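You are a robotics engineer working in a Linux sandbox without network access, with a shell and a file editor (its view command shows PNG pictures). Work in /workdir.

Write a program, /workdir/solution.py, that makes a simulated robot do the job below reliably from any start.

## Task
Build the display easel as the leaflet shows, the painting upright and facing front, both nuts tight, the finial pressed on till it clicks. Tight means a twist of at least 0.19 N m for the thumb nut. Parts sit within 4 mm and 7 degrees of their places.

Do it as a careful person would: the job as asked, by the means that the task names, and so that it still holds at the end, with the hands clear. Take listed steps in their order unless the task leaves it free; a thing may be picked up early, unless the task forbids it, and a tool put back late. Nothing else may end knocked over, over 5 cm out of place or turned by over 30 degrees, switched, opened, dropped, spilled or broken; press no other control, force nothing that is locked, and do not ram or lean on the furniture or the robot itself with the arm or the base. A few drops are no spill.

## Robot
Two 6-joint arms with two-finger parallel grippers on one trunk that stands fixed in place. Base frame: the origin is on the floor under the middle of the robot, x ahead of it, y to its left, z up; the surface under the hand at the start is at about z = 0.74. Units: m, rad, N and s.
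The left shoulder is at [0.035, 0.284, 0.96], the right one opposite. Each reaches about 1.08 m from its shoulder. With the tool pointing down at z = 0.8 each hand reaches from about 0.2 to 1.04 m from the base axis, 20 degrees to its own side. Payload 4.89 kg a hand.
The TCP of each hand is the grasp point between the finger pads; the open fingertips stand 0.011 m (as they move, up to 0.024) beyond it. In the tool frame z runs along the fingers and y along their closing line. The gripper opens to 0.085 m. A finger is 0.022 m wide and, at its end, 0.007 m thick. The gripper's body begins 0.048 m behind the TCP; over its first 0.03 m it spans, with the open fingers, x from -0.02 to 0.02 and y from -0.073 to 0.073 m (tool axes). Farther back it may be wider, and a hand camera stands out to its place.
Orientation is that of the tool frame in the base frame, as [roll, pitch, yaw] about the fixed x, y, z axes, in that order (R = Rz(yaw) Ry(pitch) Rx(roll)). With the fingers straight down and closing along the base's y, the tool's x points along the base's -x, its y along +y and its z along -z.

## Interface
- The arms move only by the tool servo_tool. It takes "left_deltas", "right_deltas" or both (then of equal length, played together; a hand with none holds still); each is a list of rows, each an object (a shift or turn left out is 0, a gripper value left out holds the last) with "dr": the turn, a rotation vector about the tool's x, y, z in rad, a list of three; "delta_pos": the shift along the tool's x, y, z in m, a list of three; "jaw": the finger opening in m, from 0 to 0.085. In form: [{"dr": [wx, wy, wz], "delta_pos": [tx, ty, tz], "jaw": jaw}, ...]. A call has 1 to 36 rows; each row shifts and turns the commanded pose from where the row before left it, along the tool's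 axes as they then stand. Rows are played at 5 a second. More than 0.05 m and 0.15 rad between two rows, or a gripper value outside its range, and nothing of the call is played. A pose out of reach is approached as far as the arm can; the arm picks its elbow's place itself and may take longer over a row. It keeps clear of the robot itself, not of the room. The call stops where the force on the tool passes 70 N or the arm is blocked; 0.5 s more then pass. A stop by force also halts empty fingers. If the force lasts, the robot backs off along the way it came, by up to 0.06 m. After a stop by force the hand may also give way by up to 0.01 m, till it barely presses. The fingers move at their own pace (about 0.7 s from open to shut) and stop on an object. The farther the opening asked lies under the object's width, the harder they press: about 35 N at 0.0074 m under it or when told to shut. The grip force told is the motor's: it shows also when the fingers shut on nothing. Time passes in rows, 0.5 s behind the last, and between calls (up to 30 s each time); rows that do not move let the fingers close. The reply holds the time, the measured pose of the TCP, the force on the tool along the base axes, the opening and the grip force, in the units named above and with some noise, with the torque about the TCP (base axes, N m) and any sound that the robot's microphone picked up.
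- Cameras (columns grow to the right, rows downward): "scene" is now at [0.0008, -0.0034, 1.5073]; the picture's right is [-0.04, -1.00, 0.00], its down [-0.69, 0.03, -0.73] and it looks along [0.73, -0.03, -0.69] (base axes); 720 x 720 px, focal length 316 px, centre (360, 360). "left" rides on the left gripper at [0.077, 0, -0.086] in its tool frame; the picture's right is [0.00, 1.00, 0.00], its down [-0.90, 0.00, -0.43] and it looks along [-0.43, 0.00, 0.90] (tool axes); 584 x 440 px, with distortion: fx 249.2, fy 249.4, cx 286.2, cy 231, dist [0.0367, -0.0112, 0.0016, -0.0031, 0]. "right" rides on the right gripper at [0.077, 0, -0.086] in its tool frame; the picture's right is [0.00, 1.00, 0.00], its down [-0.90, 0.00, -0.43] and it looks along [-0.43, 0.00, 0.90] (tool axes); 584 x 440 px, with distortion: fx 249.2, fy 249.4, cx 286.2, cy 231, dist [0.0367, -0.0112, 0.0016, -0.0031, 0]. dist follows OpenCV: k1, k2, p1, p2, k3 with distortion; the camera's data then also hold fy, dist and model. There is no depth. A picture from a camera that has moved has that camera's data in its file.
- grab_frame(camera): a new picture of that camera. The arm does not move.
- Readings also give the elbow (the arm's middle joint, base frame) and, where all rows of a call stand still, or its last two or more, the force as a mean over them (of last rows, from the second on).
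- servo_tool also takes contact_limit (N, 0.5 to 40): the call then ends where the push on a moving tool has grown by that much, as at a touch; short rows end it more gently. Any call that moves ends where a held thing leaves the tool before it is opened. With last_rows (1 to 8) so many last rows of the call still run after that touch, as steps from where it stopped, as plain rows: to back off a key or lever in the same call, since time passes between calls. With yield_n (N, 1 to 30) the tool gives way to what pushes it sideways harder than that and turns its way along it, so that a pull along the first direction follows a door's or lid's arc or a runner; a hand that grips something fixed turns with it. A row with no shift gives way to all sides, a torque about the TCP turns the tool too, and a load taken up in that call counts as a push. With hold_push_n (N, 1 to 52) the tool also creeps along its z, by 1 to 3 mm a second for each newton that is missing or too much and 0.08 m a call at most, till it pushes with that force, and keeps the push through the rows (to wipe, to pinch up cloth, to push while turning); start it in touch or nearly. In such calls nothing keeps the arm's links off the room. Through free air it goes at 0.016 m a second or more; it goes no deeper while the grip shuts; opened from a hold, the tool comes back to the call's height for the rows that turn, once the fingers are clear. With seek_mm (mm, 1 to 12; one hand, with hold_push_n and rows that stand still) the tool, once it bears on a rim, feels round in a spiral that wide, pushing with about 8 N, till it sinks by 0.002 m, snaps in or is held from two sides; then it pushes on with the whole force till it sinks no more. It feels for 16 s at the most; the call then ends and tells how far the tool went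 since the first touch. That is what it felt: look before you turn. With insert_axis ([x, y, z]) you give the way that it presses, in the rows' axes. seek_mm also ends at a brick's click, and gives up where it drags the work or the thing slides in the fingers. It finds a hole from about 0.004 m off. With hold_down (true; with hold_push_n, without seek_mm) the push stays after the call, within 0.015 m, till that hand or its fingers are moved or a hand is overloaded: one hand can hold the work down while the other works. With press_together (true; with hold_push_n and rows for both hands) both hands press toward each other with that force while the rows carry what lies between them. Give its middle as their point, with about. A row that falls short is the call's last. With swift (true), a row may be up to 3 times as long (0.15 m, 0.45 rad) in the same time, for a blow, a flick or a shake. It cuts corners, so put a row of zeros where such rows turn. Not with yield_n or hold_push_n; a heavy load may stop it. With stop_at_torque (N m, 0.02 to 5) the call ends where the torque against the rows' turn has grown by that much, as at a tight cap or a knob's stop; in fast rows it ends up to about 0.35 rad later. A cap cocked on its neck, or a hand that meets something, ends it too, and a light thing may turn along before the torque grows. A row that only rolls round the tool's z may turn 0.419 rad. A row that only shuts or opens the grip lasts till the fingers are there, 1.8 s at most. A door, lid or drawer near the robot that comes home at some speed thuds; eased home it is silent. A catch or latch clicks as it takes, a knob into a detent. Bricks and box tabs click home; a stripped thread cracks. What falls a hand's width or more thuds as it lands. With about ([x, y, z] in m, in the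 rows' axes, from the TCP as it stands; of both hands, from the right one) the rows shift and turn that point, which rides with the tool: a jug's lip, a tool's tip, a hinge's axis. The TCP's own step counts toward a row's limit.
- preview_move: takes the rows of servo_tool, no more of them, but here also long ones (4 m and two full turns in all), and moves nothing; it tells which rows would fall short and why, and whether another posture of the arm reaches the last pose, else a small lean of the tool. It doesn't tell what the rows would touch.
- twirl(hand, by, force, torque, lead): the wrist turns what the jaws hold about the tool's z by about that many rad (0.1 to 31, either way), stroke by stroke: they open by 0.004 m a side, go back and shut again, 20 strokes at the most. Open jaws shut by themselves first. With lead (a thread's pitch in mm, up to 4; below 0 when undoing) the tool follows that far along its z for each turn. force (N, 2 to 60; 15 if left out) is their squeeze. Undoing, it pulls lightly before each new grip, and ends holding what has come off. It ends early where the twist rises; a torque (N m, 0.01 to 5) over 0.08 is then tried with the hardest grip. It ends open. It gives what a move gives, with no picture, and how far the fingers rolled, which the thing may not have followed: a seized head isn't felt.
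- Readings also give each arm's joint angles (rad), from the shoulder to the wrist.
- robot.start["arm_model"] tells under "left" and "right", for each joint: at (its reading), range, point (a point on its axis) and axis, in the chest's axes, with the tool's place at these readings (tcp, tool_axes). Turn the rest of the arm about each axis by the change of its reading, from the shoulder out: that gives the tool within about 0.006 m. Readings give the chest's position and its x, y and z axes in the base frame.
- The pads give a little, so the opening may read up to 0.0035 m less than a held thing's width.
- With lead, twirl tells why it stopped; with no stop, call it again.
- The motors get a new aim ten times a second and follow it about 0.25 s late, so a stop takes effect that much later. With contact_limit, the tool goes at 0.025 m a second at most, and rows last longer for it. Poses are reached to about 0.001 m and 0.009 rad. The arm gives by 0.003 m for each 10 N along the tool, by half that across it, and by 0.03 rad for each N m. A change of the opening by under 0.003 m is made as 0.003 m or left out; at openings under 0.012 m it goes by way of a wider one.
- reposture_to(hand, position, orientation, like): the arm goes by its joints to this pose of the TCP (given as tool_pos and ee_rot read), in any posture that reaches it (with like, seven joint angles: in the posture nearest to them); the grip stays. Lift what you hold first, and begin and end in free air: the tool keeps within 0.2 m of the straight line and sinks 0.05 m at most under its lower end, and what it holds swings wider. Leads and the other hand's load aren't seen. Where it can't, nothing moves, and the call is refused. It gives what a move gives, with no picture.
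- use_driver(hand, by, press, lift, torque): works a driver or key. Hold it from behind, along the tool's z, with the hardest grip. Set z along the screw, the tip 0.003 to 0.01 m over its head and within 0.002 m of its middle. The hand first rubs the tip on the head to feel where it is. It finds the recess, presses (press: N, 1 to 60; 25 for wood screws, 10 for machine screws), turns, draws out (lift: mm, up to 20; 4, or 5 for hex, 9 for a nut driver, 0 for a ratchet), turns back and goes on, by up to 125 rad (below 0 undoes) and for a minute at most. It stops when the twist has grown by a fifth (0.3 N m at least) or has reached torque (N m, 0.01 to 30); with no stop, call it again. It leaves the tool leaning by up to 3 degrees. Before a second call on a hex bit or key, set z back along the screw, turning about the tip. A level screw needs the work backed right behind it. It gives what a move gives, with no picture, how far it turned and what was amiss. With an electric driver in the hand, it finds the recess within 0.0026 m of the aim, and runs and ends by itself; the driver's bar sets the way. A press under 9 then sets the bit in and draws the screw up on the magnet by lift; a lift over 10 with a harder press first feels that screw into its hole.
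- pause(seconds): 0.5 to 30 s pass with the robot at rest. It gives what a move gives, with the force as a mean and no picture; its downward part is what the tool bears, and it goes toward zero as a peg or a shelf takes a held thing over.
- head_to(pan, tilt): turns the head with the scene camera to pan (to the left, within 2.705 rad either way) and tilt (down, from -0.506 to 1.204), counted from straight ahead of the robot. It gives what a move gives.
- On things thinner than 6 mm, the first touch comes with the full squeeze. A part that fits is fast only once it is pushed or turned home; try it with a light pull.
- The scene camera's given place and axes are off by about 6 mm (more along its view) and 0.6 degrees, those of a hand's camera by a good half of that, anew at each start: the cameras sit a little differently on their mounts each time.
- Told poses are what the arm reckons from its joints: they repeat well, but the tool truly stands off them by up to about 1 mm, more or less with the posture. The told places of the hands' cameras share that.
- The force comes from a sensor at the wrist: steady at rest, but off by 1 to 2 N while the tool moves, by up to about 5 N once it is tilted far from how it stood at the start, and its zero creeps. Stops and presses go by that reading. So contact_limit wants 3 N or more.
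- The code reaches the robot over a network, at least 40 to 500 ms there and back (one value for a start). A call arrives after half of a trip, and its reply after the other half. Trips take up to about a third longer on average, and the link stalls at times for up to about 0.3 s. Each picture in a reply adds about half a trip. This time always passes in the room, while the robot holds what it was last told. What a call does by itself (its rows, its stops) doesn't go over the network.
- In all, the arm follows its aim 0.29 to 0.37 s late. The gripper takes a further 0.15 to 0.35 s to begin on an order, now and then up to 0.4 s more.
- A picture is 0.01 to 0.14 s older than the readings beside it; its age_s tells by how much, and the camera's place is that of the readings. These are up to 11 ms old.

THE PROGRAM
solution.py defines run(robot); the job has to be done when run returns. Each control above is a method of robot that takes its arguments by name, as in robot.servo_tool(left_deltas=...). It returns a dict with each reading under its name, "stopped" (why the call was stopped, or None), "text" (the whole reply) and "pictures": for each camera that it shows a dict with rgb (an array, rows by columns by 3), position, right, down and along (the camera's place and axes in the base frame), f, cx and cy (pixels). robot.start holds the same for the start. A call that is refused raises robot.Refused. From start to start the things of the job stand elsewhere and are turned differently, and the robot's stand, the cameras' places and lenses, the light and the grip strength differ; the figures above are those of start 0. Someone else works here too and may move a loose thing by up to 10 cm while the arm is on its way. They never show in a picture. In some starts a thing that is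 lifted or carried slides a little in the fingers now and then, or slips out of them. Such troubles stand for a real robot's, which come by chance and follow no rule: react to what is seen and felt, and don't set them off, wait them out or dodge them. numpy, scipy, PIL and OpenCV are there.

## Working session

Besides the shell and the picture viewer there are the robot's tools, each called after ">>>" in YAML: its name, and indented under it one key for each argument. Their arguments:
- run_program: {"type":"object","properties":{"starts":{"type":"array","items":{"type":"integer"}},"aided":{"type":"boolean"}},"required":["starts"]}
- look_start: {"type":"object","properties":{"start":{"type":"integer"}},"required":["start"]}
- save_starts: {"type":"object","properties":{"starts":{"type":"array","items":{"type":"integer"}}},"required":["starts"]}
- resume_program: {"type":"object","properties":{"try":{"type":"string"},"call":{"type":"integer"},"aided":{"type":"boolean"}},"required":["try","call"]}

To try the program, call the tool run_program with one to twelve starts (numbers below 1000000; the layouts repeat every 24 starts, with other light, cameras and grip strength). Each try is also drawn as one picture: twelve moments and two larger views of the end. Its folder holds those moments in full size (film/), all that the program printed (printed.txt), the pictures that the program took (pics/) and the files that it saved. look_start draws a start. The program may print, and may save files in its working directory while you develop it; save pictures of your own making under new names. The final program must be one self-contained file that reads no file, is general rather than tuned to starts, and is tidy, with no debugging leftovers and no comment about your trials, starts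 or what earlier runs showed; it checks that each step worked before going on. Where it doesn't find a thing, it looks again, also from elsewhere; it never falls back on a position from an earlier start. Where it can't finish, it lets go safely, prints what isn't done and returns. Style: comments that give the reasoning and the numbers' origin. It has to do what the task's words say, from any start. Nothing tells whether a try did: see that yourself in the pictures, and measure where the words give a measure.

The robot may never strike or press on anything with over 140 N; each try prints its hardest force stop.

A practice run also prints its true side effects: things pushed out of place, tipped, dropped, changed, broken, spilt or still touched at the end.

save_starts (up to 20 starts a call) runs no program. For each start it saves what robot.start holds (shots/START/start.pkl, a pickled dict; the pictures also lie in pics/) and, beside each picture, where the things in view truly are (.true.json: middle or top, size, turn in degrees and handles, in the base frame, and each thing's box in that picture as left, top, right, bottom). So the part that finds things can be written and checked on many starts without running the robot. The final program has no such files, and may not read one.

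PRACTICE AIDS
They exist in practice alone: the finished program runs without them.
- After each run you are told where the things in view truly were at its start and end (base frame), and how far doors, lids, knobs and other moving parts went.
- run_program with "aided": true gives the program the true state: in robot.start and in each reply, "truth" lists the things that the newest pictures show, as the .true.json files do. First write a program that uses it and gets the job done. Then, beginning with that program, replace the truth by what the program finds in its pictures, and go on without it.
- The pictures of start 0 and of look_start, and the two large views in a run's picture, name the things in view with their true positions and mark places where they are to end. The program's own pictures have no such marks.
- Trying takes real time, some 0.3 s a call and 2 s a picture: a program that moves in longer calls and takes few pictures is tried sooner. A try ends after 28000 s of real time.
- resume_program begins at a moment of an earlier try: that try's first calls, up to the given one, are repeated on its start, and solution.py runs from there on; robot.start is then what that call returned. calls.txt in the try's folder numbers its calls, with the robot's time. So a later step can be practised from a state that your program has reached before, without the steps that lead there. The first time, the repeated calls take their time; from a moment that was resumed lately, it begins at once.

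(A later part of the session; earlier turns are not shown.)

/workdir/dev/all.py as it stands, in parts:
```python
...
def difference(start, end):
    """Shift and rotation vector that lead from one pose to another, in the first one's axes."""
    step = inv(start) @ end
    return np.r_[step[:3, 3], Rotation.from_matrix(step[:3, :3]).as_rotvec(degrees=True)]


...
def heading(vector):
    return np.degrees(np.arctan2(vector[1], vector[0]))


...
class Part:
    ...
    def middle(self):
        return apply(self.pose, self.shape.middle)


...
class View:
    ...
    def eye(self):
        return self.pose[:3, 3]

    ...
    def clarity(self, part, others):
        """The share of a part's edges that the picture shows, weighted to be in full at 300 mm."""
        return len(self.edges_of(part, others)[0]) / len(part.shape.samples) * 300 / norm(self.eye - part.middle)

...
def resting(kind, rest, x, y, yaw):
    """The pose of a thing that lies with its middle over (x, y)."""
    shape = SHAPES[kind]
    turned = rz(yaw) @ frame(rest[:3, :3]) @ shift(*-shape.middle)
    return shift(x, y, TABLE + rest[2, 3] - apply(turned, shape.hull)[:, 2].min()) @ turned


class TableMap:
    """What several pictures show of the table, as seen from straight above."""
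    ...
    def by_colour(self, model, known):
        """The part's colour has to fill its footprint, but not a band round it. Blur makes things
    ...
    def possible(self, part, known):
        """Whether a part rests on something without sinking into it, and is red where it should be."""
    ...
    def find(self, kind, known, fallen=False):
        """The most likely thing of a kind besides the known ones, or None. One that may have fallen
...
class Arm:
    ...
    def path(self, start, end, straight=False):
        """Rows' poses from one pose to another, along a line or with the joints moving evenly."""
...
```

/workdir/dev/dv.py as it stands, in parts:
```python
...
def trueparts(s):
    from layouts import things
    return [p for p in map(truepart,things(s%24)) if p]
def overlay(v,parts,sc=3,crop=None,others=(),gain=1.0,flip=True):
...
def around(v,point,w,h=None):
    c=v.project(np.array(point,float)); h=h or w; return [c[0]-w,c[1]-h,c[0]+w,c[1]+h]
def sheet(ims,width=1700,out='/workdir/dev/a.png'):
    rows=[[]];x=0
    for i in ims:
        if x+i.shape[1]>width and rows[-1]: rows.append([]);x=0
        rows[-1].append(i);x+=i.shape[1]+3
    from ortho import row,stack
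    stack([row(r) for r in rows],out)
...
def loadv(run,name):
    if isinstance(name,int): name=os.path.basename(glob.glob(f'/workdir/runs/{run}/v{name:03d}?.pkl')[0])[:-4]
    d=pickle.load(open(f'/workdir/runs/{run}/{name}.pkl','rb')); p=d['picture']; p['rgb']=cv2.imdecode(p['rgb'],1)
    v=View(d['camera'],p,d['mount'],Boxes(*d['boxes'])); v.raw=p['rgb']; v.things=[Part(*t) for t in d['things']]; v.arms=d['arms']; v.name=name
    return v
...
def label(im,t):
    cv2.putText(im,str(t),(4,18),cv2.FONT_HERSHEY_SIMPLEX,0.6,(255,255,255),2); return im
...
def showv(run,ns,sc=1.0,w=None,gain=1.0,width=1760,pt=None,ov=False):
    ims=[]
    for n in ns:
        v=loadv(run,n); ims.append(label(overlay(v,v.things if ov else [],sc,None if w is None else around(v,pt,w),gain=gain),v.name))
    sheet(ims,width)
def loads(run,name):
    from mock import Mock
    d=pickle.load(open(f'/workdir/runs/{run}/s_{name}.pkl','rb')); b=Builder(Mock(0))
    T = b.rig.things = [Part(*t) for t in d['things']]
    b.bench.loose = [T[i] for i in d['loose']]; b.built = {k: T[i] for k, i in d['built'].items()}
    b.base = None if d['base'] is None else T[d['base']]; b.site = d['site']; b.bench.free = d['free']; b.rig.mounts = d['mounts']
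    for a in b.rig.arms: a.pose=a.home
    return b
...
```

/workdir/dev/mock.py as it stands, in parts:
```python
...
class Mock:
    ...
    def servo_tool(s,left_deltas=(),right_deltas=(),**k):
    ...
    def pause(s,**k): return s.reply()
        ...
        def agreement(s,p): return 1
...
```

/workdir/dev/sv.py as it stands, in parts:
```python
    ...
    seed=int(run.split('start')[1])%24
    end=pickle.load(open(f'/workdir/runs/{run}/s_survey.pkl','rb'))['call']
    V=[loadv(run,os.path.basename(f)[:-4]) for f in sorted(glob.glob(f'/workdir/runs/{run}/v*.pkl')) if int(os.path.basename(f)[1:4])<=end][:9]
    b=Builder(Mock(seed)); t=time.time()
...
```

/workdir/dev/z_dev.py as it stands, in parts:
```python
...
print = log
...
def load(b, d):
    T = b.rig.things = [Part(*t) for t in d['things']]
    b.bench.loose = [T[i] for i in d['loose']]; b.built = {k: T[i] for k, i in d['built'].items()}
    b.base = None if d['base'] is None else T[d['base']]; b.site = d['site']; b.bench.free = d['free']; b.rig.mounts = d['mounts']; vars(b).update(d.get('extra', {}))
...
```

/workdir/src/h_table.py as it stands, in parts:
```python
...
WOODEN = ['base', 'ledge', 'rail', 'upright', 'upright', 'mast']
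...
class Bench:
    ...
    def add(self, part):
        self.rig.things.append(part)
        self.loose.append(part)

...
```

```bash
cd /workdir/runs; sed -n '/done ledge/,/done clamp/p' 026_start45/log.txt | cut -c1-200; for r in 38 39 40 41 42 43 45; do echo $r; grep -h "check \(rail\|left nut\|right nut\|finial\)" 026_start$r/log.txt | cut -c1-120; done
```

```text
[440] == done ledge call 440 t=1090
[440] pick painting right 0 [1060. -283.  797.] z [ 0.4  0.  -0.9] lean 22 t=1090
[451]  held 12.3
[458]  meas painting 0.43 e[1,1,0] hand [-1.1 -0.1  4.3 -0.5 -0.1  0.1] base [-0.7  0.3  0. ] 0.56
[464]  meas painting 0.46 e[0,2,0] hand [-0.  -0.9 -0.7  0.  -0.8  0.9] base [ 0.6  0.7 -0. ] 0.61
[470]  meas painting 0.47 e[1,0,-2] hand [ 3.4  1.1 -1.5  0.4 -1.6 -0.3] base [-0.2 -0.9 -0. ] 0.58
[476]  meas painting 0.41 e[1,-1,-3] hand [ 2.4  0.3 -1.6 -0.1 -1.1 -0.2] base [ 0.  -0.6 -0. ] 0.61
[482]  meas painting 0.42 e[1,-3,-6] hand [ 2.7  0.7 -2.1  0.2 -1.4 -0.1] base [ 0.1  0.1 -0. ] 0.59
[483]  push short 1.9 dF [0.6 0.2 3.5]
[487]  meas painting 0.62 e[1,-1,-1] hand  base [-0.1  1.   0.1] 0.55
[487]  check painting [-3.3 -1.1 -0.9  1.5  0.4  0.3] fill [0.39, 1.0]
[489] == done painting call 489 t=1157
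[489] pick clamp right 0 [ 789. -150.  752.] z [ 0.2  0.1 -1. ]  t=1157
[498]  held 52.1
[504]  meas clamp 0.49 e[1,0,0] hand [ 0.3 -1.  -0.5 -1.7 -0.1  0. ] base [0.  0.3 0. ] 0.60
[507]  meas clamp 0.56 e[1,-1,0] hand [-0.   0.2  1.   1.9  0.1 -0.1] base [ 0.1  0.1 -0.1] 0.63
[513]  meas clamp 0.52 e[1,-1,1] hand [ 0.1 -0.4  0.2 -0.2 -0.  -0.1] base [-0.1 -0.1  0.1] 0.62
[519]  meas clamp 0.51 e[0,0,0] hand [ 0.1  0.1 -0.   0.  -0.  -0.1] base [-0.  -0.1 -0. ] 0.61
[520]  push short 3.0 dF [-0.2  0.1  0.7]
[524]  meas clamp 0.66 e[0,-1,0] hand  base [-0.1 -0.3  0.1] 0.62
[524]  check clamp [ 0.2 -4.1  0.3 -3.1 -0.3 -0.2] fill [1.0, 1.0]
[526] == done clamp call 526 t=1213
38
[446]  check rail [-0.2 -3.2 -0.3  0.1 -0.1  0. ] fill [1.0, 1.0]
[507]  check left nut [ 0.1 -2.3 -0.4  0.5 -0.5 -0. ] fill [1.0, 0.0]
[568]  check right nut [ 0.1 -2.5 -0.4  0.7 -0.2 -0. ] fill [1.0, 0.0]
[647]  check finial [-0.3 -1.6 -0.5  0.6  1.2  0. ] fill [1.0, 1.0]
39
[480]  check rail [ 1.9 -3.1  0.2  1.1 -0.1  0.1] fill [1.0, 1.0]
[540]  check left nut [-0.5 -1.9  0.3  0.2  0.3 -0. ] fill [1.0, 0.0]
[608]  check right nut [-0.1 -3.4  0.1  1.2 -0.2 -0. ] fill [1.0, 0.0]
[667]  check finial [ 0.7 -4.2 -0.8  1.3  0.8  0. ] fill [1.0, 1.0]
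40
[419]  check rail [ 0.5 -3.3  0.1 -0.2 -0.2  0.4] fill [1.0, 1.0]
[487]  check left nut [-0.3 -1.9  0.3 -0.  -0.6  0. ] fill [0.99, 0.0]
[553]  check right nut [-0.  -2.1 -0.3  1.1  0.   0. ] fill [1.0, 0.0]
[616]  check finial [ 0.6 -3.1 -0.8 -0.3  1.   0. ] fill [1.0, 1.0]
41
[397]  check rail [ 0.1 -3.2 -0.1 -0.   0.   0.3] fill [1.0, 1.0]
[457]  check left nut [ 0.1 -1.8 -0.3  0.7 -0.6 -0. ] fill [1.0, 0.0]
[521]  check right nut [ 0.3 -3.4 -0.3  0.9 -1.  -0. ] fill [1.0, 0.0]
[590]  check finial [ 0.6 -4.7 -1.   0.5  0.1 -0. ] fill [1.0, 1.0]
42
[439]  check rail [ 0.4 -3.3 -0.1 -0.3 -0.1  0.4] fill [1.0, 1.0]
[500]  check left nut [-0.6 -2.  -0.1 -0.3  0.4 -0. ] fill [1.0, 0.0]
[579]  check right nut [ 0.3 -2.5  0.   1.3 -0.7 -0. ] fill [1.0, 0.0]
[647]  check finial [ 0.6 -4.5 -0.6 -0.3  0.8  0. ] fill [1.0, 1.0]
43
[472]  check rail [ 0.8 -3.3 -0.1 -0.2 -0.2  0.5] fill [1.0, 1.0]
[544]  check left nut [-0.  -1.7  0.5 -0.  -0.5 -0. ] fill [1.0, 0.0]
[605]  check right nut [ 0.2 -1.2  0.3  0.8 -0.4  0. ] fill [1.0, 0.0]
[680]  check finial [ 0.6 -3.7 -0.6  0.2  1.2  0. ] fill [1.0, 1.0]
45
[570]  check rail [-1.6 -3.  -0.1  0.  -0.2 -0. ] fill [1.0, 1.0]
[647]  check left nut [-0.8 -0.9 -0.1 -0.3  0.6 -0. ] fill [1.0, 0.0]
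[716]  check right nut [-0.3 -1.5  0.4  0.6 -1.3  0. ] fill [0.98, 0.0]
[788]  check finial [-0.1 -1.9 -0.5  0.6  0.6 -0. ] fill [1.0, 1.0]
```

```bash
cd /workdir/runs; sed -n '52,60p' 026_start45/calls.txt | cut -c1-400; ls 026_start45 | grep -v "pkl" ; grep -h "pick base" 02[346]*/log.txt | cut -c1-100; grep -l "base is not" 02[346]*/log.txt;  grep -h -B4 "base is not" 02[34]*/log.txt | cut -c1-150; for r in 026_start45 026_start40; do grep -i "grip" $r/printed.txt | head -3; done
```

```text
52 202.0 s servo_tool
53 202.0 s grab_frame
54 204.2 s servo_tool
55 205.5 s servo_tool
56 207.0 s servo_tool
57 212.0 s servo_tool
58 214.8 s servo_tool
59 214.8 s grab_frame
60 219.1 s servo_tool
calls.txt
film
film.png
log.txt
pics
printed.txt
solution.py
truth_end.json
[14] pick base left 0 [780. -29. 756.] z [ 0.6  0.1 -0.8]  t=34
[14] pick base left 0 [838.  71. 756.] z [ 0.5 -0.3 -0.8]  t=35
[27] pick base right 0 [907. -97. 756.] z [ 0.5 -0.2 -0.8]  t=81
[14] pick base right 0 [889. -32. 756.] z [ 0.3  0.5 -0.8]  t=37
[41] pick base right 0 [872. -85. 756.] z [ 0.4 -0.4 -0.8]  t=115
[14] pick base right 0 [810. -20. 756.] z [ 0.5 -0.2 -0.8]  t=36
[14] pick base left 0 [845.  78. 756.] z [ 0.6 -0.  -0.8]  t=32
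[29] pick base left 0 [815.  20. 756.] z [ 0.1  0.6 -0.8]  t=90
[14] pick base left 0 [780. -29. 756.] z [ 0.6  0.1 -0.8]  t=34
[28] pick base left 0 [860. -52. 756.] z [ 0.6  0.1 -0.8]  t=94
[14] pick base left 0 [838.  71. 756.] z [ 0.5 -0.3 -0.8]  t=35
[27] pick base left 0 [841. -24. 756.] z [ 0.6 -0.  -0.8]  t=84
[41] pick base left 0 [906. -98. 756.] z [ 0.6 -0.1 -0.8]  t=117
[14] pick base left 0 [822.  30. 756.] z [ 0.6 -0.  -0.8]  t=37
[14] pick base right 0 [825.  -7. 756.] z [-0.1  0.6 -0.8]  t=35
[14] pick base left 0 [845.  78. 756.] z [ 0.6 -0.  -0.8]  t=32
[28] pick base left 0 [826.  42. 756.] z [ 0.  -0.6 -0.8]  t=88
[31] pick base left 0 [865.  42. 756.] z [ 0.6  0.1 -0.8]  t=94
[31] pick base left 0 [899.  30. 756.] z [-0.  -0.6 -0.8]  t=100
[31] pick base left 0 [882.  24. 756.] z [ 0.6 -0.1 -0.8]  t=92
[31] pick base right 0 [778. -26. 756.] z [ 0.  -0.6 -0.8]  t=89
[31] pick base left 0 [843.  -3. 756.] z [ 0.  -0.6 -0.8]  t=129
[56] pick base left 0 [702.  44. 756.] z [ 0.5  0.3 -0.8]  t=226
[58] pick base right 0 [869. -78. 757.] z [-0.1  0.6 -0.8]  t=192
[45] pick base right 0 [888.  77. 756.] z [ 0.6 -0.  -0.8]  t=186
[70] pick base right 0 [886.  76. 757.] z [ 0.6  0.  -0.8]  t=256
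[94] pick base right 0 [887.  68. 757.] z [ 0.6  0.  -0.8]  t=336
[117] pick base right 0 [889.  70. 756.] z [ 0.6  0.  -0.8]  t=414
[141] pick base right 0 [891.  69. 756.] z [ 0.6  0.  -0.8]  t=491
[165] pick base left 0 [766.  42. 756.] z [-0.1 -0.6 -0.8]  t=572
024_start0/log.txt
024_start10/log.txt
026_start42/log.txt
026_start45/log.txt
[14] survey []
[14] == done survey call 14 t=34
[14] pick base left 0 [780. -29. 756.] z [ 0.6  0.1 -0.8]  t=34
[18]  look False 0.04 fill 0.71 [1.4 0.5 0. ]
[19] Trouble: the base is not where it should be
--
[14] pick clamp right 0 [666.  -3. 752.] z [ 0.2  0.1 -1. ]  t=33
[23]  held 52.0
[27] pick base left 0 [841. -24. 756.] z [ 0.6 -0.  -0.8]  t=84
[37]  held 42.8
[48] Trouble: the base is not where it should be
[62] Trouble: the base is not where it should be
```

```bash
cd /workdir/dev; export OMP_NUM_THREADS=1 OPENBLAS_NUM_THREADS=1; ls ../runs/026_start45/v0[45]*; python -c "
from dv import *
showv('026_start45',[53,77,148,172],1.4,ov=False)"
```

```text
../runs/026_start45/v048r.pkl
../runs/026_start45/v050r.pkl
../runs/026_start45/v053r.pkl
../runs/026_start45/v059l.pkl
```

View /workdir/dev/a.png

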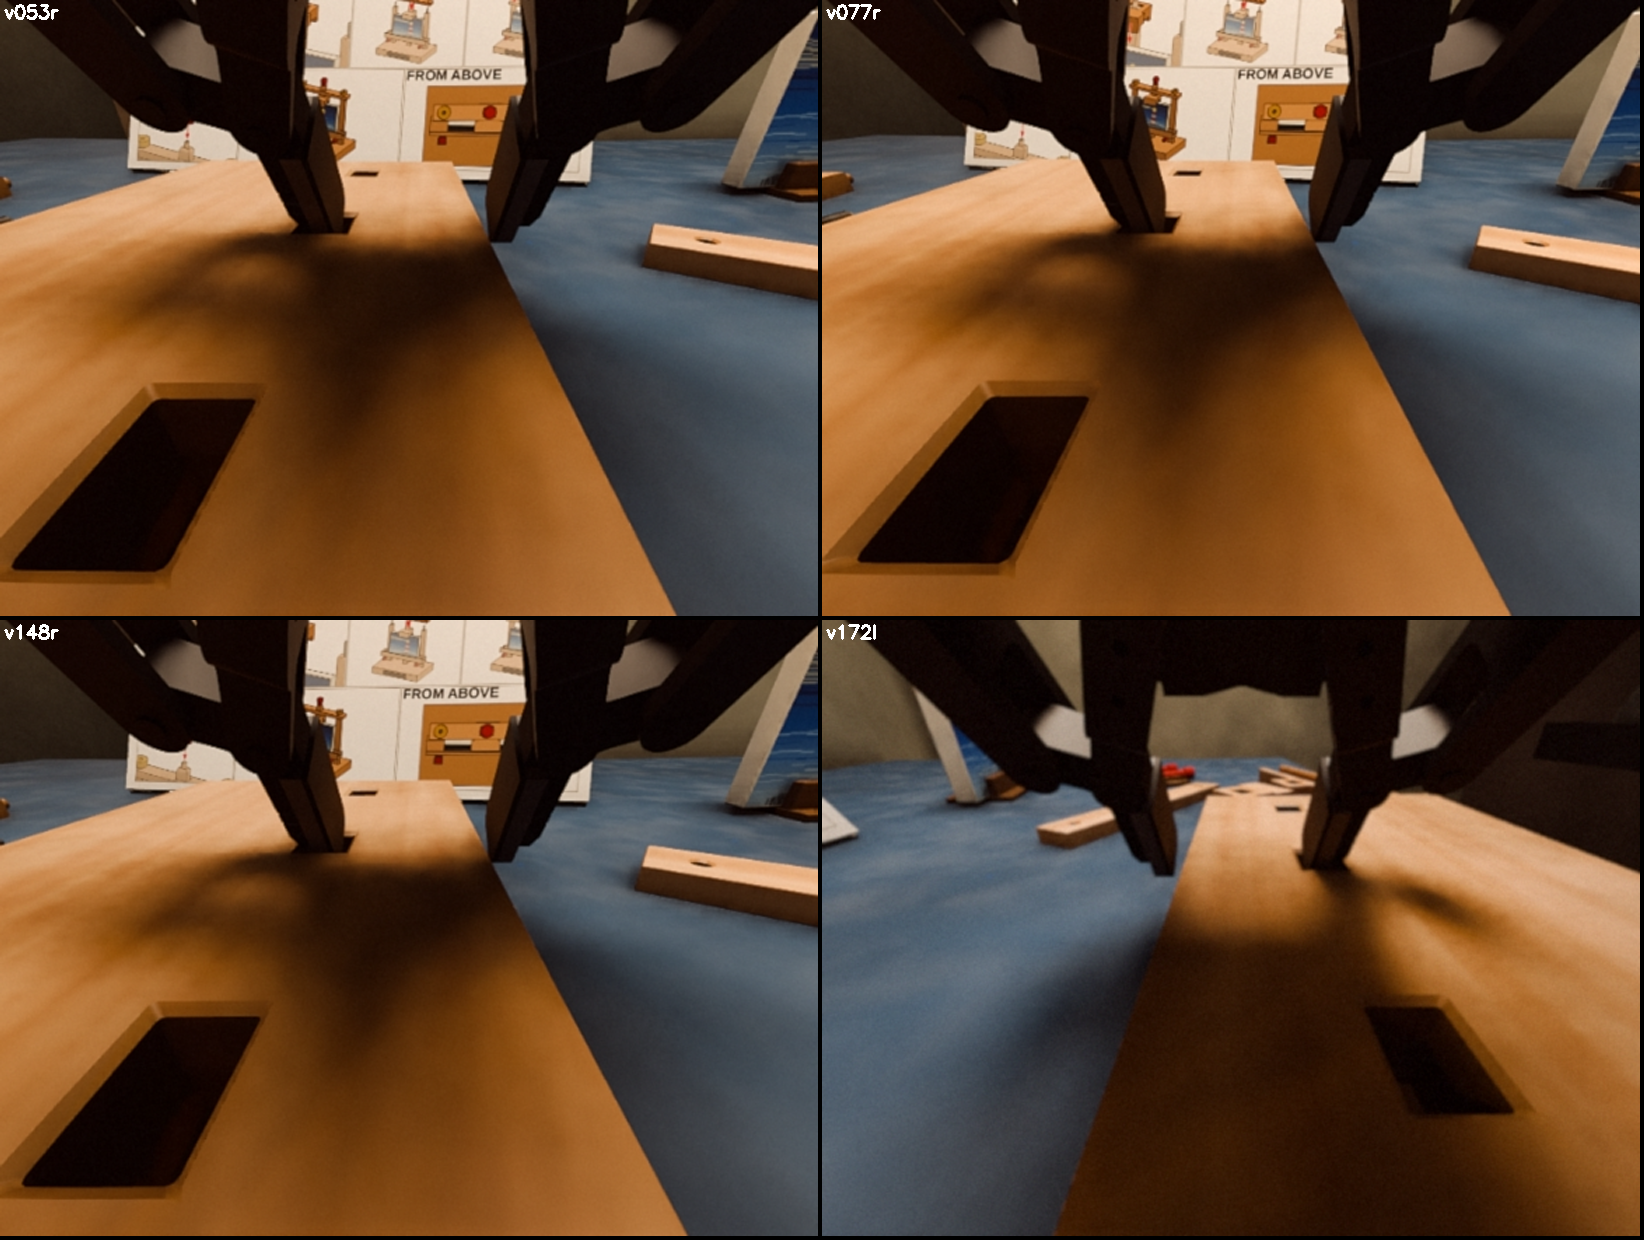

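```bash
cd /workdir/runs; sed -n '3,14p' 026_start42/log.txt | cut -c1-160; cd ..; cp solution.py /tmp/sol026.py; cat > solution.py <<'E'
import numpy as np, cv2
from scipy.spatial.transform import Rotation
def run(robot):
    r=robot.start
    def show(t,r): print(t, np.round(r['right_tool_pos'],4), 'w',r['right_grip_width'],'g',r['right_grip_force'],'F',r['right_wrist_force'],'T',r['right_ft_torque'],r['stopped'] if 'stopped' in r else '')
    show('start',r)
    R=Rotation.from_euler('xyz',r['right_ee_rot']).as_matrix()
    up=R.T@np.array([0,0,1.])
    for k in range(14):
        r=robot.servo_tool(right_deltas=[{'delta_pos':(up*0.002).tolist()},{},{}]); show(k,r)
        if k in(0,4,8,13): robot.grab_frame(camera='right')
        if r['stopped']: break
    for k in range(3): show('p',robot.pause(seconds=2))
    robot.grab_frame(camera='right')
E
```

```text
[31] == done map_table call 31 t=129
[31] pick base left 0 [843.  -3. 756.] z [ 0.  -0.6 -0.8]  t=129
[38]  look True 0.44 fill 1.00 [0.3 0.2 0. ]
[40]  held 42.8
[42] STOP stopped in row 6 (left hand): the held thing left the tool; the commanded pose is now the measured one
[42] Trouble: the base is not where it should be
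[56] pick base left 0 [702.  44. 756.] z [ 0.5  0.3 -0.8]  t=226
[65]  held 43.3
[76] == done place_base call 76 t=287
[76] pick upright left 0 [911. 164. 747.] z [ 0.1 -0.  -1. ]  t=287
[78]  look True 0.41 fill 1.00 [0.5 0.1 0. ]
[80]  look True 0.38 fill 1.00 [-0.2  0.5  0. ]
```

>>> resume_program:
  try: "026_start45"
  call: 55
  aided: true

```text
start 45: the program ran to its end; ended at 232 s after 22 calls; force stops 0; side effects: hf base is still touched; picture: runs/027_start45/film.png
truly, at the start (base frame, m): easel base middle [0.888, 0.076, 0.756], turned 180.0 degrees; easel upright middle [0.852, 0.195, 0.747], turned -91.0 degrees; easel upright middle [0.853, 0.245, 0.747], turned -92.0 degrees; easel mast middle [0.937, 0.311, 0.747], turned -78.0 degrees; ledge peg middle [0.871, -0.332, 0.751], turned -60.0 degrees; ledge peg middle [0.895, -0.373, 0.751], turned -60.0 degrees; easel ledge middle [0.724, -0.213, 0.751], turned -76.0 degrees; lighthouse painting middle [1.06, -0.285, 0.797], turned -84.0 degrees; canvas clamp middle [0.705, 0.029, 0.752], turned 134.0 degrees; easel top rail middle [0.879, -0.175, 0.746], turned -122.0 degrees; thumb nut middle [0.702, 0.368, 0.747], turned -23.0 degrees; thumb nut middle [0.882, 0.41, 0.747], turned 165.0 degrees; mast finial middle [0.942, 0.404, 0.754], turned -15.0 degrees; peg rest middle [0.88, -0.356, 0.745], turned -60.0 degrees
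truly, at the end (base frame, m): easel base middle [0.888, 0.076, 0.798], turned 180.0 degrees; easel upright middle [0.852, 0.195, 0.747], turned -91.0 degrees; easel upright middle [0.853, 0.245, 0.747], turned -92.0 degrees; easel mast middle [0.937, 0.311, 0.747], turned -78.0 degrees; easel ledge middle [0.724, -0.213, 0.751], turned -76.0 degrees; lighthouse painting middle [1.06, -0.285, 0.797], turned -84.0 degrees; canvas clamp middle [0.79, -0.151, 0.752], turned -60.0 degrees; easel top rail middle [0.879, -0.175, 0.746], turned -122.0 degrees; thumb nut middle [0.702, 0.368, 0.747], turned -23.0 degrees; thumb nut middle [0.882, 0.41, 0.747], turned 165.0 degrees; mast finial middle [0.942, 0.404, 0.754], turned -15.0 degrees; display easel leaflet middle [1.198, 0.078, 0.873], turned -97.0 degrees; canvas holder middle [1.06, -0.285, 0.752], turned -84.0 degrees
start [0.8813 0.023  0.8075] w 0.0428 g 19.7 F [-2.2, -0.8, -7.6] T [-0.23, -0.26, 0.06] None
0 [0.8812 0.0234 0.8093] w 0.0428 g 20.0 F [-1.6, -1.4, -8.0] T [-0.22, -0.23, 0.1] None
1 [0.8814 0.0231 0.8112] w 0.0428 g 19.9 F [-2.4, -1.5, -7.8] T [-0.21, -0.31, 0.12] None
2 [0.8808 0.023  0.8131] w 0.0428 g 19.7 F [-1.8, -1.5, -8.2] T [-0.21, -0.27, 0.11] None
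3 [0.8813 0.0228 0.8148] w 0.0428 g 20.0 F [-1.4, -1.8, -8.9] T [-0.18, -0.28, 0.14] None
4 [0.8812 0.0233 0.8171] w 0.0428 g 19.7 F [-1.8, -1.9, -8.3] T [-0.16, -0.27, 0.15] None
5 [0.881  0.0228 0.8193] w 0.0428 g 20.2 F [-1.8, -1.3, -8.3] T [-0.22, -0.26, 0.11] None
6 [0.8815 0.0228 0.8213] w 0.0428 g 19.8 F [-2.0, -1.8, -7.8] T [-0.18, -0.25, 0.15] None
7 [0.8807 0.0236 0.8231] w 0.0428 g 20.1 F [-1.9, -1.6, -7.9] T [-0.21, -0.24, 0.13] None
8 [0.8815 0.0232 0.8249] w 0.0428 g 19.8 F [-1.4, -1.6, -9.0] T [-0.21, -0.27, 0.12] None
9 [0.8806 0.0231 0.8268] w 0.0428 g 19.8 F [-1.7, -1.4, -8.5] T [-0.22, -0.26, 0.1] None
10 [0.8811 0.0227 0.8285] w 0.0428 g 19.6 F [-2.3, -1.4, -8.7] T [-0.22, -0.35, 0.11] None
11 [0.8807 0.0227 0.8303] w 0.0428 g 19.5 F [-1.7, -2.0, -8.6] T [-0.16, -0.27, 0.16] None
12 [0.881  0.0233 0.8321] w 0.0428 g 19.5 F [-1.8, -2.0, -8.3] T [-0.15, -0.27, 0.14] None
13 [0.8809 0.0231 0.8345] w 0.0428 g 19.6 F [-2.3, -1.0, -7.9] T [-0.27, -0.31, 0.06] None
p [0.8809 0.023  0.8345] w 0.0428 g 19.5 F [-2.1, -1.0, -7.7] T [-0.28, -0.27, 0.07] None
p [0.8809 0.023  0.8345] w 0.0428 g 19.5 F [-2.1, -1.0, -7.9] T [-0.27, -0.29, 0.07] None
p [0.8809 0.023  0.8345] w 0.0428 g 19.6 F [-2.6, -1.3, -8.0] T [-0.24, -0.35, 0.09] None
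```

```bash
cd /workdir/runs; grep -rhoi "grip[_ ]force[^,]\{0,30\}" */printed.txt | sort | uniq -c | sort -rn | head -10; python - <<'E'
import glob,pickle
seen=set()
for f in sorted(glob.glob('/workdir/runs/0*/snap_*.pkl')):
    r=pickle.load(open(f,'rb'))['reply']
    for h in('left','right'):
        g=r.get(h+'_grip_force',0)
        k=(f.split('/')[3],h,round(r.get(h+'_grip_width',0)*200))
        if g>3 and k not in seen: seen.add(k); print(f.split('/')[3],h,r[h+'_grip_width'],g,end=' | ')
E
```

```text
      2 grip_force: 0.0
      2 grip_force'
      1 grip_force: 30.6
      1 grip_force: 0.1
010_start0 right 0.0156 34.6 | 010_start0 left 0.0201 35.1 | 
```

```bash
cd /workdir; cat > solution.py <<'E'
def run(robot):
    z=[{'jaw':0.0},{},{},{}]
    r=robot.servo_tool(left_deltas=z,right_deltas=z); r=robot.pause(seconds=1)
    print(r['left_grip_force'],r['right_grip_force'],r['left_grip_width'])
E
```

```text
(no output)
```

>>> run_program:
  starts: [45,42,38,39]
  aided: true

```text
start 45: the program ran to its end; ended at 4 s after 2 calls; force stops 0; side effects: none; picture: runs/028_start45/film.png
truly, at the start (base frame, m): easel base middle [0.888, 0.076, 0.756], turned 180.0 degrees; easel upright middle [0.852, 0.195, 0.747], turned -91.0 degrees; easel upright middle [0.853, 0.245, 0.747], turned -92.0 degrees; easel mast middle [0.937, 0.311, 0.747], turned -78.0 degrees; ledge peg middle [0.871, -0.332, 0.751], turned -60.0 degrees; ledge peg middle [0.895, -0.373, 0.751], turned -60.0 degrees; easel ledge middle [0.724, -0.213, 0.751], turned -76.0 degrees; lighthouse painting middle [1.06, -0.285, 0.797], turned -84.0 degrees; canvas clamp middle [0.705, 0.029, 0.752], turned 134.0 degrees; easel top rail middle [0.879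, -0.175, 0.746], turned -122.0 degrees; thumb nut middle [0.702, 0.368, 0.747], turned -23.0 degrees; thumb nut middle [0.882, 0.41, 0.747], turned 165.0 degrees; mast finial middle [0.942, 0.404, 0.754], turned -15.0 degrees; peg rest middle [0.88, -0.356, 0.745], turned -60.0 degrees
truly, at the end (base frame, m): easel base middle [0.888, 0.076, 0.756], turned 180.0 degrees; easel upright middle [0.852, 0.195, 0.747], turned -91.0 degrees; easel upright middle [0.853, 0.245, 0.747], turned -92.0 degrees; easel mast middle [0.937, 0.311, 0.747], turned -78.0 degrees; ledge peg middle [0.871, -0.332, 0.751], turned -60.0 degrees; ledge peg middle [0.895, -0.373, 0.751], turned -60.0 degrees; easel ledge middle [0.724, -0.213, 0.751], turned -76.0 degrees; lighthouse painting middle [1.06, -0.285, 0.797], turned -84.0 degrees; canvas clamp middle [0.705, 0.029, 0.752], turned 134.0 degrees; easel top rail middle [0.879, -0.175, 0.746], turned -122.0 degrees; thumb nut middle [0.702, 0.368, 0.747], turned -23.0 degrees; thumb nut middle [0.882, 0.41, 0.747], turned 165.0 degrees; mast finial middle [0.942, 0.404, 0.754], turned -15.0 degrees; peg rest middle [0.88, -0.356, 0.745], turned -60.0 degrees
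16.6 11.8 0.0

start 42: the program ran to its end; ended at 4 s after 2 calls; force stops 0; side effects: none; picture: runs/028_start42/film.png
truly, at the start (base frame, m): easel base middle [0.843, -0.004, 0.756], turned 92.0 degrees; easel upright middle [0.911, 0.163, 0.747], turned -93.0 degrees; easel upright middle [0.775, 0.228, 0.747], turned -102.0 degrees; easel mast middle [0.854, 0.298, 0.747], turned -91.0 degrees; ledge peg middle [0.88, -0.235, 0.751], turned -68.0 degrees; ledge peg middle [0.898, -0.28, 0.751], turned -68.0 degrees; easel ledge middle [0.687, -0.338, 0.751], turned 109.0 degrees; lighthouse painting middle [1.004, -0.281, 0.797], turned -65.0 degrees; canvas clamp middle [0.971, -0.001, 0.752], turned 87.0 degrees; easel top rail middle [0.804, -0.334, 0.746], turned -88.0 degrees; thumb nut middle [0.676, 0.298, 0.747], turned -87.0 degrees; thumb nut middle [0.764, 0.375, 0.747], turned 164.0 degrees; mast finial middle [0.95, 0.241, 0.754], turned 102.0 degrees; peg rest middle [0.885, -0.26, 0.745], turned -68.0 degrees
truly, at the end (base frame, m): easel base middle [0.843, -0.004, 0.756], turned 92.0 degrees; easel upright middle [0.911, 0.163, 0.747], turned -93.0 degrees; easel upright middle [0.775, 0.228, 0.747], turned -102.0 degrees; easel mast middle [0.854, 0.298, 0.747], turned -91.0 degrees; ledge peg middle [0.88, -0.235, 0.751], turned -68.0 degrees; ledge peg middle [0.898, -0.28, 0.751], turned -68.0 degrees; easel ledge middle [0.687, -0.338, 0.751], turned 109.0 degrees; lighthouse painting middle [1.004, -0.281, 0.797], turned -65.0 degrees; canvas clamp middle [0.971, -0.001, 0.752], turned 87.0 degrees; easel top rail middle [0.804, -0.334, 0.746], turned -88.0 degrees; thumb nut middle [0.676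, 0.298, 0.747], turned -87.0 degrees; thumb nut middle [0.764, 0.375, 0.747], turned 164.0 degrees; mast finial middle [0.95, 0.241, 0.754], turned 102.0 degrees; peg rest middle [0.885, -0.26, 0.745], turned -68.0 degrees
15.8 12.0 0.0

start 38: the program ran to its end; ended at 4 s after 2 calls; force stops 0; side effects: none; picture: runs/028_start38/film.png
truly, at the start (base frame, m): easel base middle [0.865, 0.042, 0.756], turned -173.0 degrees; easel upright middle [0.758, 0.277, 0.747], turned -75.0 degrees; easel upright middle [0.879, 0.354, 0.747], turned -94.0 degrees; easel mast middle [0.849, 0.403, 0.747], turned -88.0 degrees; ledge peg middle [0.88, -0.22, 0.751], turned -90.0 degrees; ledge peg middle [0.88, -0.268, 0.751], turned -90.0 degrees; easel ledge middle [0.721, -0.125, 0.751], turned 170.0 degrees; lighthouse painting middle [0.969, -0.207, 0.797], turned -83.0 degrees; canvas clamp middle [0.669, 0.135, 0.752], turned -52.0 degrees; easel top rail middle [0.735, -0.313, 0.746], turned 124.0 degrees; thumb nut middle [0.772, 0.515, 0.747], turned 56.0 degrees; thumb nut middle [0.732, 0.459, 0.747], turned -114.0 degrees; mast finial middle [1.053, 0.402, 0.754], turned -115.0 degrees; peg rest middle [0.875, -0.245, 0.745], turned -90.0 degrees
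truly, at the end (base frame, m): easel base middle [0.865, 0.042, 0.756], turned -173.0 degrees; easel upright middle [0.758, 0.277, 0.747], turned -75.0 degrees; easel upright middle [0.879, 0.354, 0.747], turned -94.0 degrees; easel mast middle [0.849, 0.403, 0.747], turned -88.0 degrees; ledge peg middle [0.88, -0.22, 0.751], turned -90.0 degrees; ledge peg middle [0.88, -0.268, 0.751], turned -90.0 degrees; easel ledge middle [0.721, -0.125, 0.751], turned 170.0 degrees; lighthouse painting middle [0.969, -0.207, 0.797], turned -83.0 degrees; canvas clamp middle [0.669, 0.135, 0.752], turned -52.0 degrees; easel top rail middle [0.735, -0.313, 0.746], turned 124.0 degrees; thumb nut middle [0.772, 0.515, 0.747], turned 56.0 degrees; thumb nut middle [0.732, 0.459, 0.747], turned -114.0 degrees; mast finial middle [1.053, 0.402, 0.754], turned -115.0 degrees; peg rest middle [0.875, -0.245, 0.745], turned -90.0 degrees
22.3 23.9 0.0

start 39: the program ran to its end; ended at 5 s after 2 calls; force stops 0; side effects: none; picture: runs/028_start39/film.png
truly, at the start (base frame, m): easel base middle [0.898, 0.029, 0.756], turned 86.0 degrees; easel upright middle [0.799, 0.196, 0.747], turned -91.0 degrees; easel upright middle [0.832, 0.248, 0.747], turned -96.0 degrees; easel mast middle [0.741, 0.308, 0.747], turned -90.0 degrees; ledge peg middle [0.893, -0.344, 0.751], turned -65.0 degrees; ledge peg middle [0.914, -0.387, 0.751], turned -65.0 degrees; easel ledge middle [0.719, -0.347, 0.751], turned 41.0 degrees; lighthouse painting middle [1.011, -0.232, 0.797], turned -91.0 degrees; canvas clamp middle [0.9, -0.173, 0.752], turned 38.0 degrees; easel top rail middle [0.677, -0.031, 0.746], turned 87.0 degrees; thumb nut middle [0.721,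 0.365, 0.747], turned 53.0 degrees; thumb nut middle [0.776, 0.373, 0.747], turned -118.0 degrees; mast finial middle [0.953, 0.395, 0.754], turned -123.0 degrees
truly, at the end (base frame, m): easel base middle [0.898, 0.029, 0.756], turned 86.0 degrees; easel upright middle [0.799, 0.196, 0.747], turned -91.0 degrees; easel upright middle [0.832, 0.248, 0.747], turned -96.0 degrees; easel mast middle [0.741, 0.308, 0.747], turned -90.0 degrees; ledge peg middle [0.893, -0.344, 0.751], turned -65.0 degrees; ledge peg middle [0.914, -0.387, 0.751], turned -65.0 degrees; easel ledge middle [0.719, -0.347, 0.751], turned 41.0 degrees; lighthouse painting middle [1.011, -0.232, 0.797], turned -91.0 degrees; canvas clamp middle [0.9, -0.173, 0.752], turned 38.0 degrees; easel top rail middle [0.677, -0.031, 0.746], turned 87.0 degrees; thumb nut middle [0.721, 0.365, 0.747], turned 53.0 degrees; thumb nut middle [0.776, 0.373, 0.747], turned -118.0 degrees; mast finial middle [0.953, 0.395, 0.754], turned -123.0 degrees
34.6 31.6 0.0
```

```bash
cd /workdir/dev; export OMP_NUM_THREADS=1 OPENBLAS_NUM_THREADS=1; head -5 ../runs/026_start44/log.txt | cut -c1-200; ls ../runs/026_start44/v0[0-8]* | xargs -n1 basename | tr '\n' ' '; cat > t.py <<'E'
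from dv import *
b=loads('026_start44','survey'); T=trueparts(20)
for p in b.rig.things: print(p.kind,p.middle.round(),round(heading(p.pose[:,0])),end='; ')
ns=sorted(os.path.basename(f)[:-4] for f in glob.glob('/workdir/runs/026_start44/v*.pkl'))
V=[loadv('026_start44',n) for n in ns if 18<int(n[1:4])<88]
c=[t for t in T if t.kind=='clamp'][0]; ims=[]
V.sort(key=lambda v:-v.clarity(c,b.rig.things))
for v in V[:8]: ims.append(label(overlay(v,b.rig.things+[c],2,around(v,c.middle,100)),v.name))
sheet(ims,1650)
tm=TableMap(V); print(tm.agreement(Part('clamp',c.pose),b.rig.things),tm.possible(c,b.rig.things))
for sc,pose in itertools.islice(tm.by_colour(Part('clamp',resting('clamp',np.eye(4),0,0,0)),b.rig.things),5):
    p=Part('clamp',pose); a=tm.agreement(p,b.rig.things,4); print(sc,p.middle,round(heading(p.pose[:,0])),a,tm.possible(p,b.rig.things))
E
python t.py
```

```text
[18] survey [('ledge', 'e[-6,-1,0]'), ('painting', 'e[-8,0,0]'), ('peg', 'e[-5,-3,-1]')]
[18] == done survey call 18 t=39
[87] Trouble: the clamp is nowhere to be seen
[130] Trouble: the clamp is nowhere to be seen
[173] Trouble: the clamp is nowhere to be seen
v000l.pkl v000r.pkl v000s.pkl v002l.pkl v004l.pkl v006l.pkl v008l.pkl v011r.pkl v013r.pkl v015r.pkl v017r.pkl v020r.pkl v022r.pkl v024r.pkl v026s.pkl v028l.pkl v030l.pkl v033r.pkl v035r.pkl v037r.pkl v039s.pkl v041r.pkl v043r.pkl v046r.pkl v048r.pkl v050r.pkl v052s.pkl v054r.pkl v056r.pkl v059l.pkl v061l.pkl v063l.pkl v065s.pkl v067r.pkl v069r.pkl v071r.pkl v073s.pkl v075l.pkl v077r.pkl v081l.pkl v083l.pkl v085l.pkl v087s.pkl v089r.pkl ledge [ 768. -174.  751.] -98; upright [871. 258. 747.] -94; upright [806. 187. 747.] -79; mast [951. 314. 747.] -87; leaflet [1187.   64.  872.] -90; painting [1084. -260.  797.] -93; peg [ 960. -371.  750.] -55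; finial [895. 402. 754.] 0; nut [709. 420. 747.] 0; nut [1049.  372.  747.] 0; 0.23264311382734415 True
0.53983355 [1000.67 -210.41  752.  ] -177 0.16178567796798957 True
0.5193828 [1242.84 -132.25  752.  ] -176 0.1405598818471252 True
0.51887065 [ 996.64 -210.48  752.  ] 94 0.1572054106560375 True
0.5154024 [ 994.32 -201.08  752.  ] -5 0.3922688617831613 True
0.5112419 [ 855.7  -345.17  752.  ] 22 0.08853857976785148 True
```

View /workdir/dev/a.png

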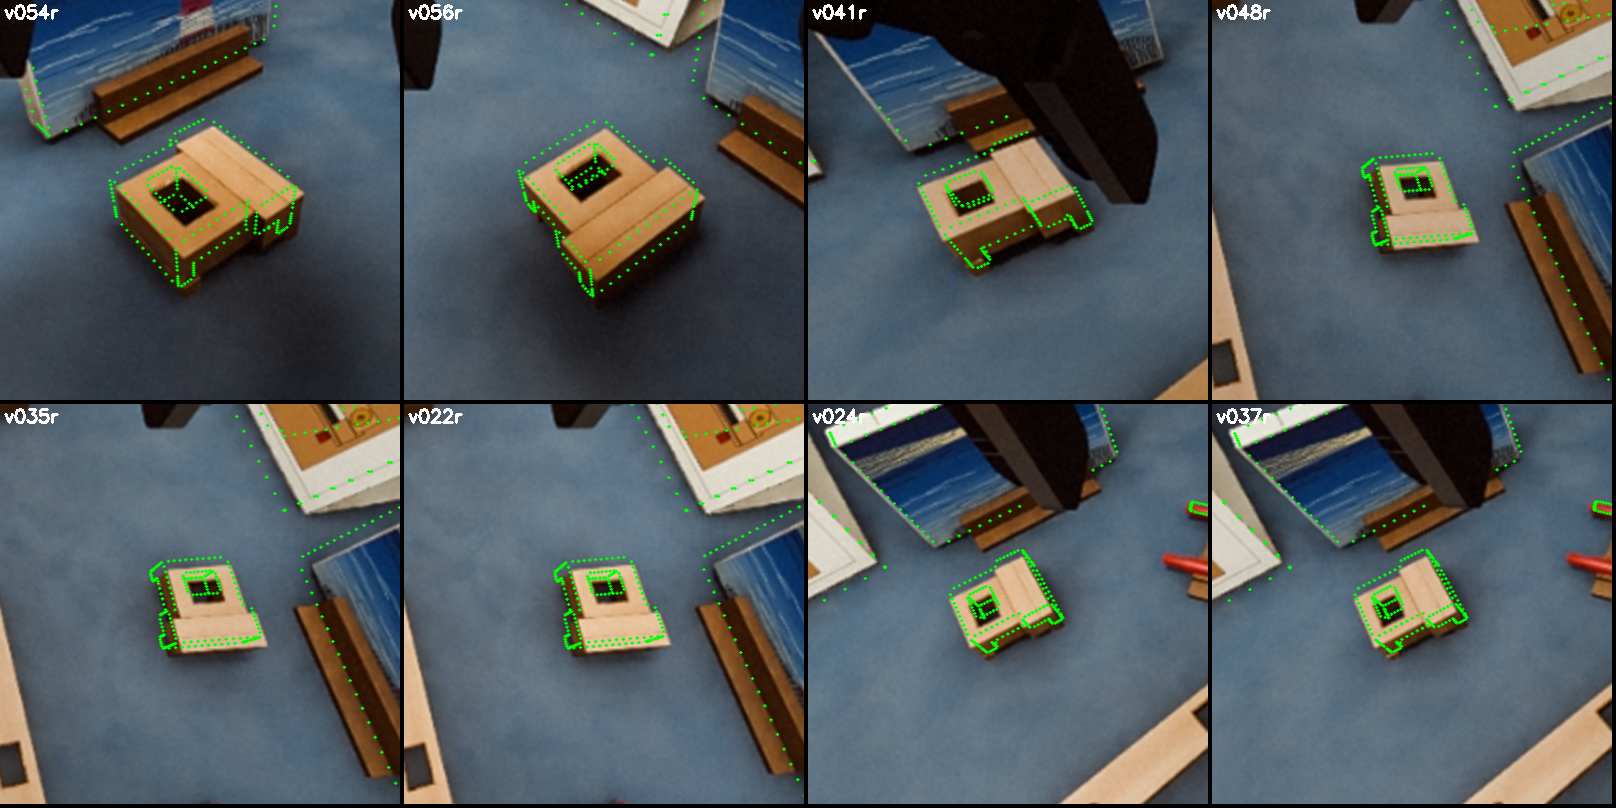

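```bash
cd /workdir/dev; export OMP_NUM_THREADS=1 OPENBLAS_NUM_THREADS=1; cat > t.py <<'E'
from dv import *
for r in sorted(glob.glob('/workdir/runs/02[46]_*')):
    m=pickle.load(open(r+'/s_survey.pkl','rb'))['mounts']; print(r[-11:],*[difference(np.eye(4),m[k]).round(1) for k in m])
run='026_start44'; T=trueparts(20)
V=[loadv(run,os.path.basename(f)[:-4]) for f in sorted(glob.glob(f'/workdir/runs/{run}/v*.pkl'))[:11]]
table, parts = TableMap(V), []
for kind in WOODEN:
    p=table.find(kind, parts); parts.append(p); print(kind,p.middle.round(),min((p.middle-q.middle for q in T if q.kind==kind),key=norm).round(1),round(heading(p.pose[:,0])),table.agreement(Part(kind,p.pose),parts[:-1]))
sheet([label(overlay(v,parts,0.75),v.name) for v in V if v.camera!='scene'],1780)
E
python t.py
```

```text
/024_start0 [-0.3  1.3 -1.4  0.   0.   0.3] [ 0.9  0.   1.2  0.1 -0.2 -0.3] [ 1.8  7.1  5.8 -0.  -0.1  0.2]
/024_start1 [-0.5  0.8 -1.3  0.  -0.   0.1] [ 0.7  1.8 -6.9  0.2  0.1  0.2] [-1.   4.9  8.7  0.1 -0.4 -0.1]
024_start10 [-0.2  0.3 -3.8 -0.1 -0.3 -0. ] [ 0.8 -2.2 -4.3 -0.   0.1  0.1] [-2.1 -3.3 11.1  0.7  0.6 -0.1]
024_start11 [ 1.9  3.   0.2 -0.   0.   0.1] [ 1.5 -0.8  3.4 -0.   0.2 -0.2] [ 4.1  4.7 -1.2  0.5 -0.2 -0.2]
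024_start12 [ 2.1  2.9 -3.9  0.  -0.1 -0.4] [-0.2  0.1  4.8  0.1 -0.   0.3] [-0.6 -0.  -7.4 -0.4  0.5  0.4]
024_start13 [-1.2  0.9  1.3  0.1  0.  -0.2] [ 2.2 -1.1 -2.1 -0.   0.   0. ] [-1.6  1.4 -4.1 -0.  -0.1  0.2]
/024_start7 [-0.8 -0.6  2.9 -0.2 -0.1 -0. ] [ 3.3 -0.5  1.8  0.  -0.3 -0.2] [ 0.7  0.1 -4.8 -0.8  0.4  0.1]
/024_start9 [ 2.3 -1.3 -0.7  0.3  0.1  0.4] [-0.6 -0.  -1.   0.4  0.1 -0.1] [ 3.6  2.3  5.9 -0.2  0.5  0.3]
026_start38 [-0.9 -1.4  0.5 -0.3 -0.1 -0. ] [ 0.9 -1.6 -2.2 -0.2 -0.1 -0.2] [ 3.3  1.  -6.5 -0.1  0.  -0.3]
026_start39 [ 2.7 -0.3  1.9  0.3 -0.1 -0.2] [-1.3 -0.6  4.  -0.2  0.2 -0.5] [-0.2  2.2  2.  -0.6  0.  -0.3]
026_start40 [-5.  -0.7 -3.1 -0.2  0.2  0.2] [ 1.   0.1  7.8 -0.  -0.2  0.1] [ 1.  -4.1  2.8 -1.2  0.4  0.1]
026_start41 [-2.7 -2.5  1.1  0.   0.1 -0.6] [ 4.7  0.7  3.7  0.  -0.3  0.1] [ 1.8  6.6 19.9  0.1 -0.6  0.1]
026_start42 [-0.1  1.6  2.3 -0.   0.3 -0.4] [ 1.7 -0.3  1.4 -0.3  0.2  0.1] [-6.3 -1.8 -3.  -0.3  0.7 -0.9]
026_start43 [ 0.9  1.3  5.2  0.1  0.3 -0.3] [ 3.6 -0.   2.8  0.1  0.4 -0.1] [-6.  -5.3 13.2  0.6 -0.1  0.3]
026_start44 [ 1.2 -1.1 -2.6 -0.  -0.2 -0.1] [-2.1  1.   1.3  0.1  0.3 -0.1] [ 0.  -6.8  0.8  0.1  0.2  1. ]
026_start45 [ 1.6  1.2 -6.6 -0.4 -0.2 -0.3] [-0.8 -0.9 10.  -0.2  0.2 -0.2] [ -1.    9.  -10.4  -0.1   0.1  -0.2]
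base [811.  46. 756.] [  0.8 -12.3   0. ] -3 0.21394643122854134
ledge [ 768. -174.  751.] [-5.9 -1.2  0. ] -98 0.5938732199482056
rail [ 849. -271.  746.] [-6.9 -1.1  0. ] 91 0.3275554153723423
upright [873. 259. 747.] [2.  1.9 0. ] -94 0.5913637087821196
upright [807. 187. 747.] [1.3 0.8 0. ] -79 0.5150098786163751
mast [952. 314. 747.] [1.9 0.4 0. ] -87 0.5298335632148787
```

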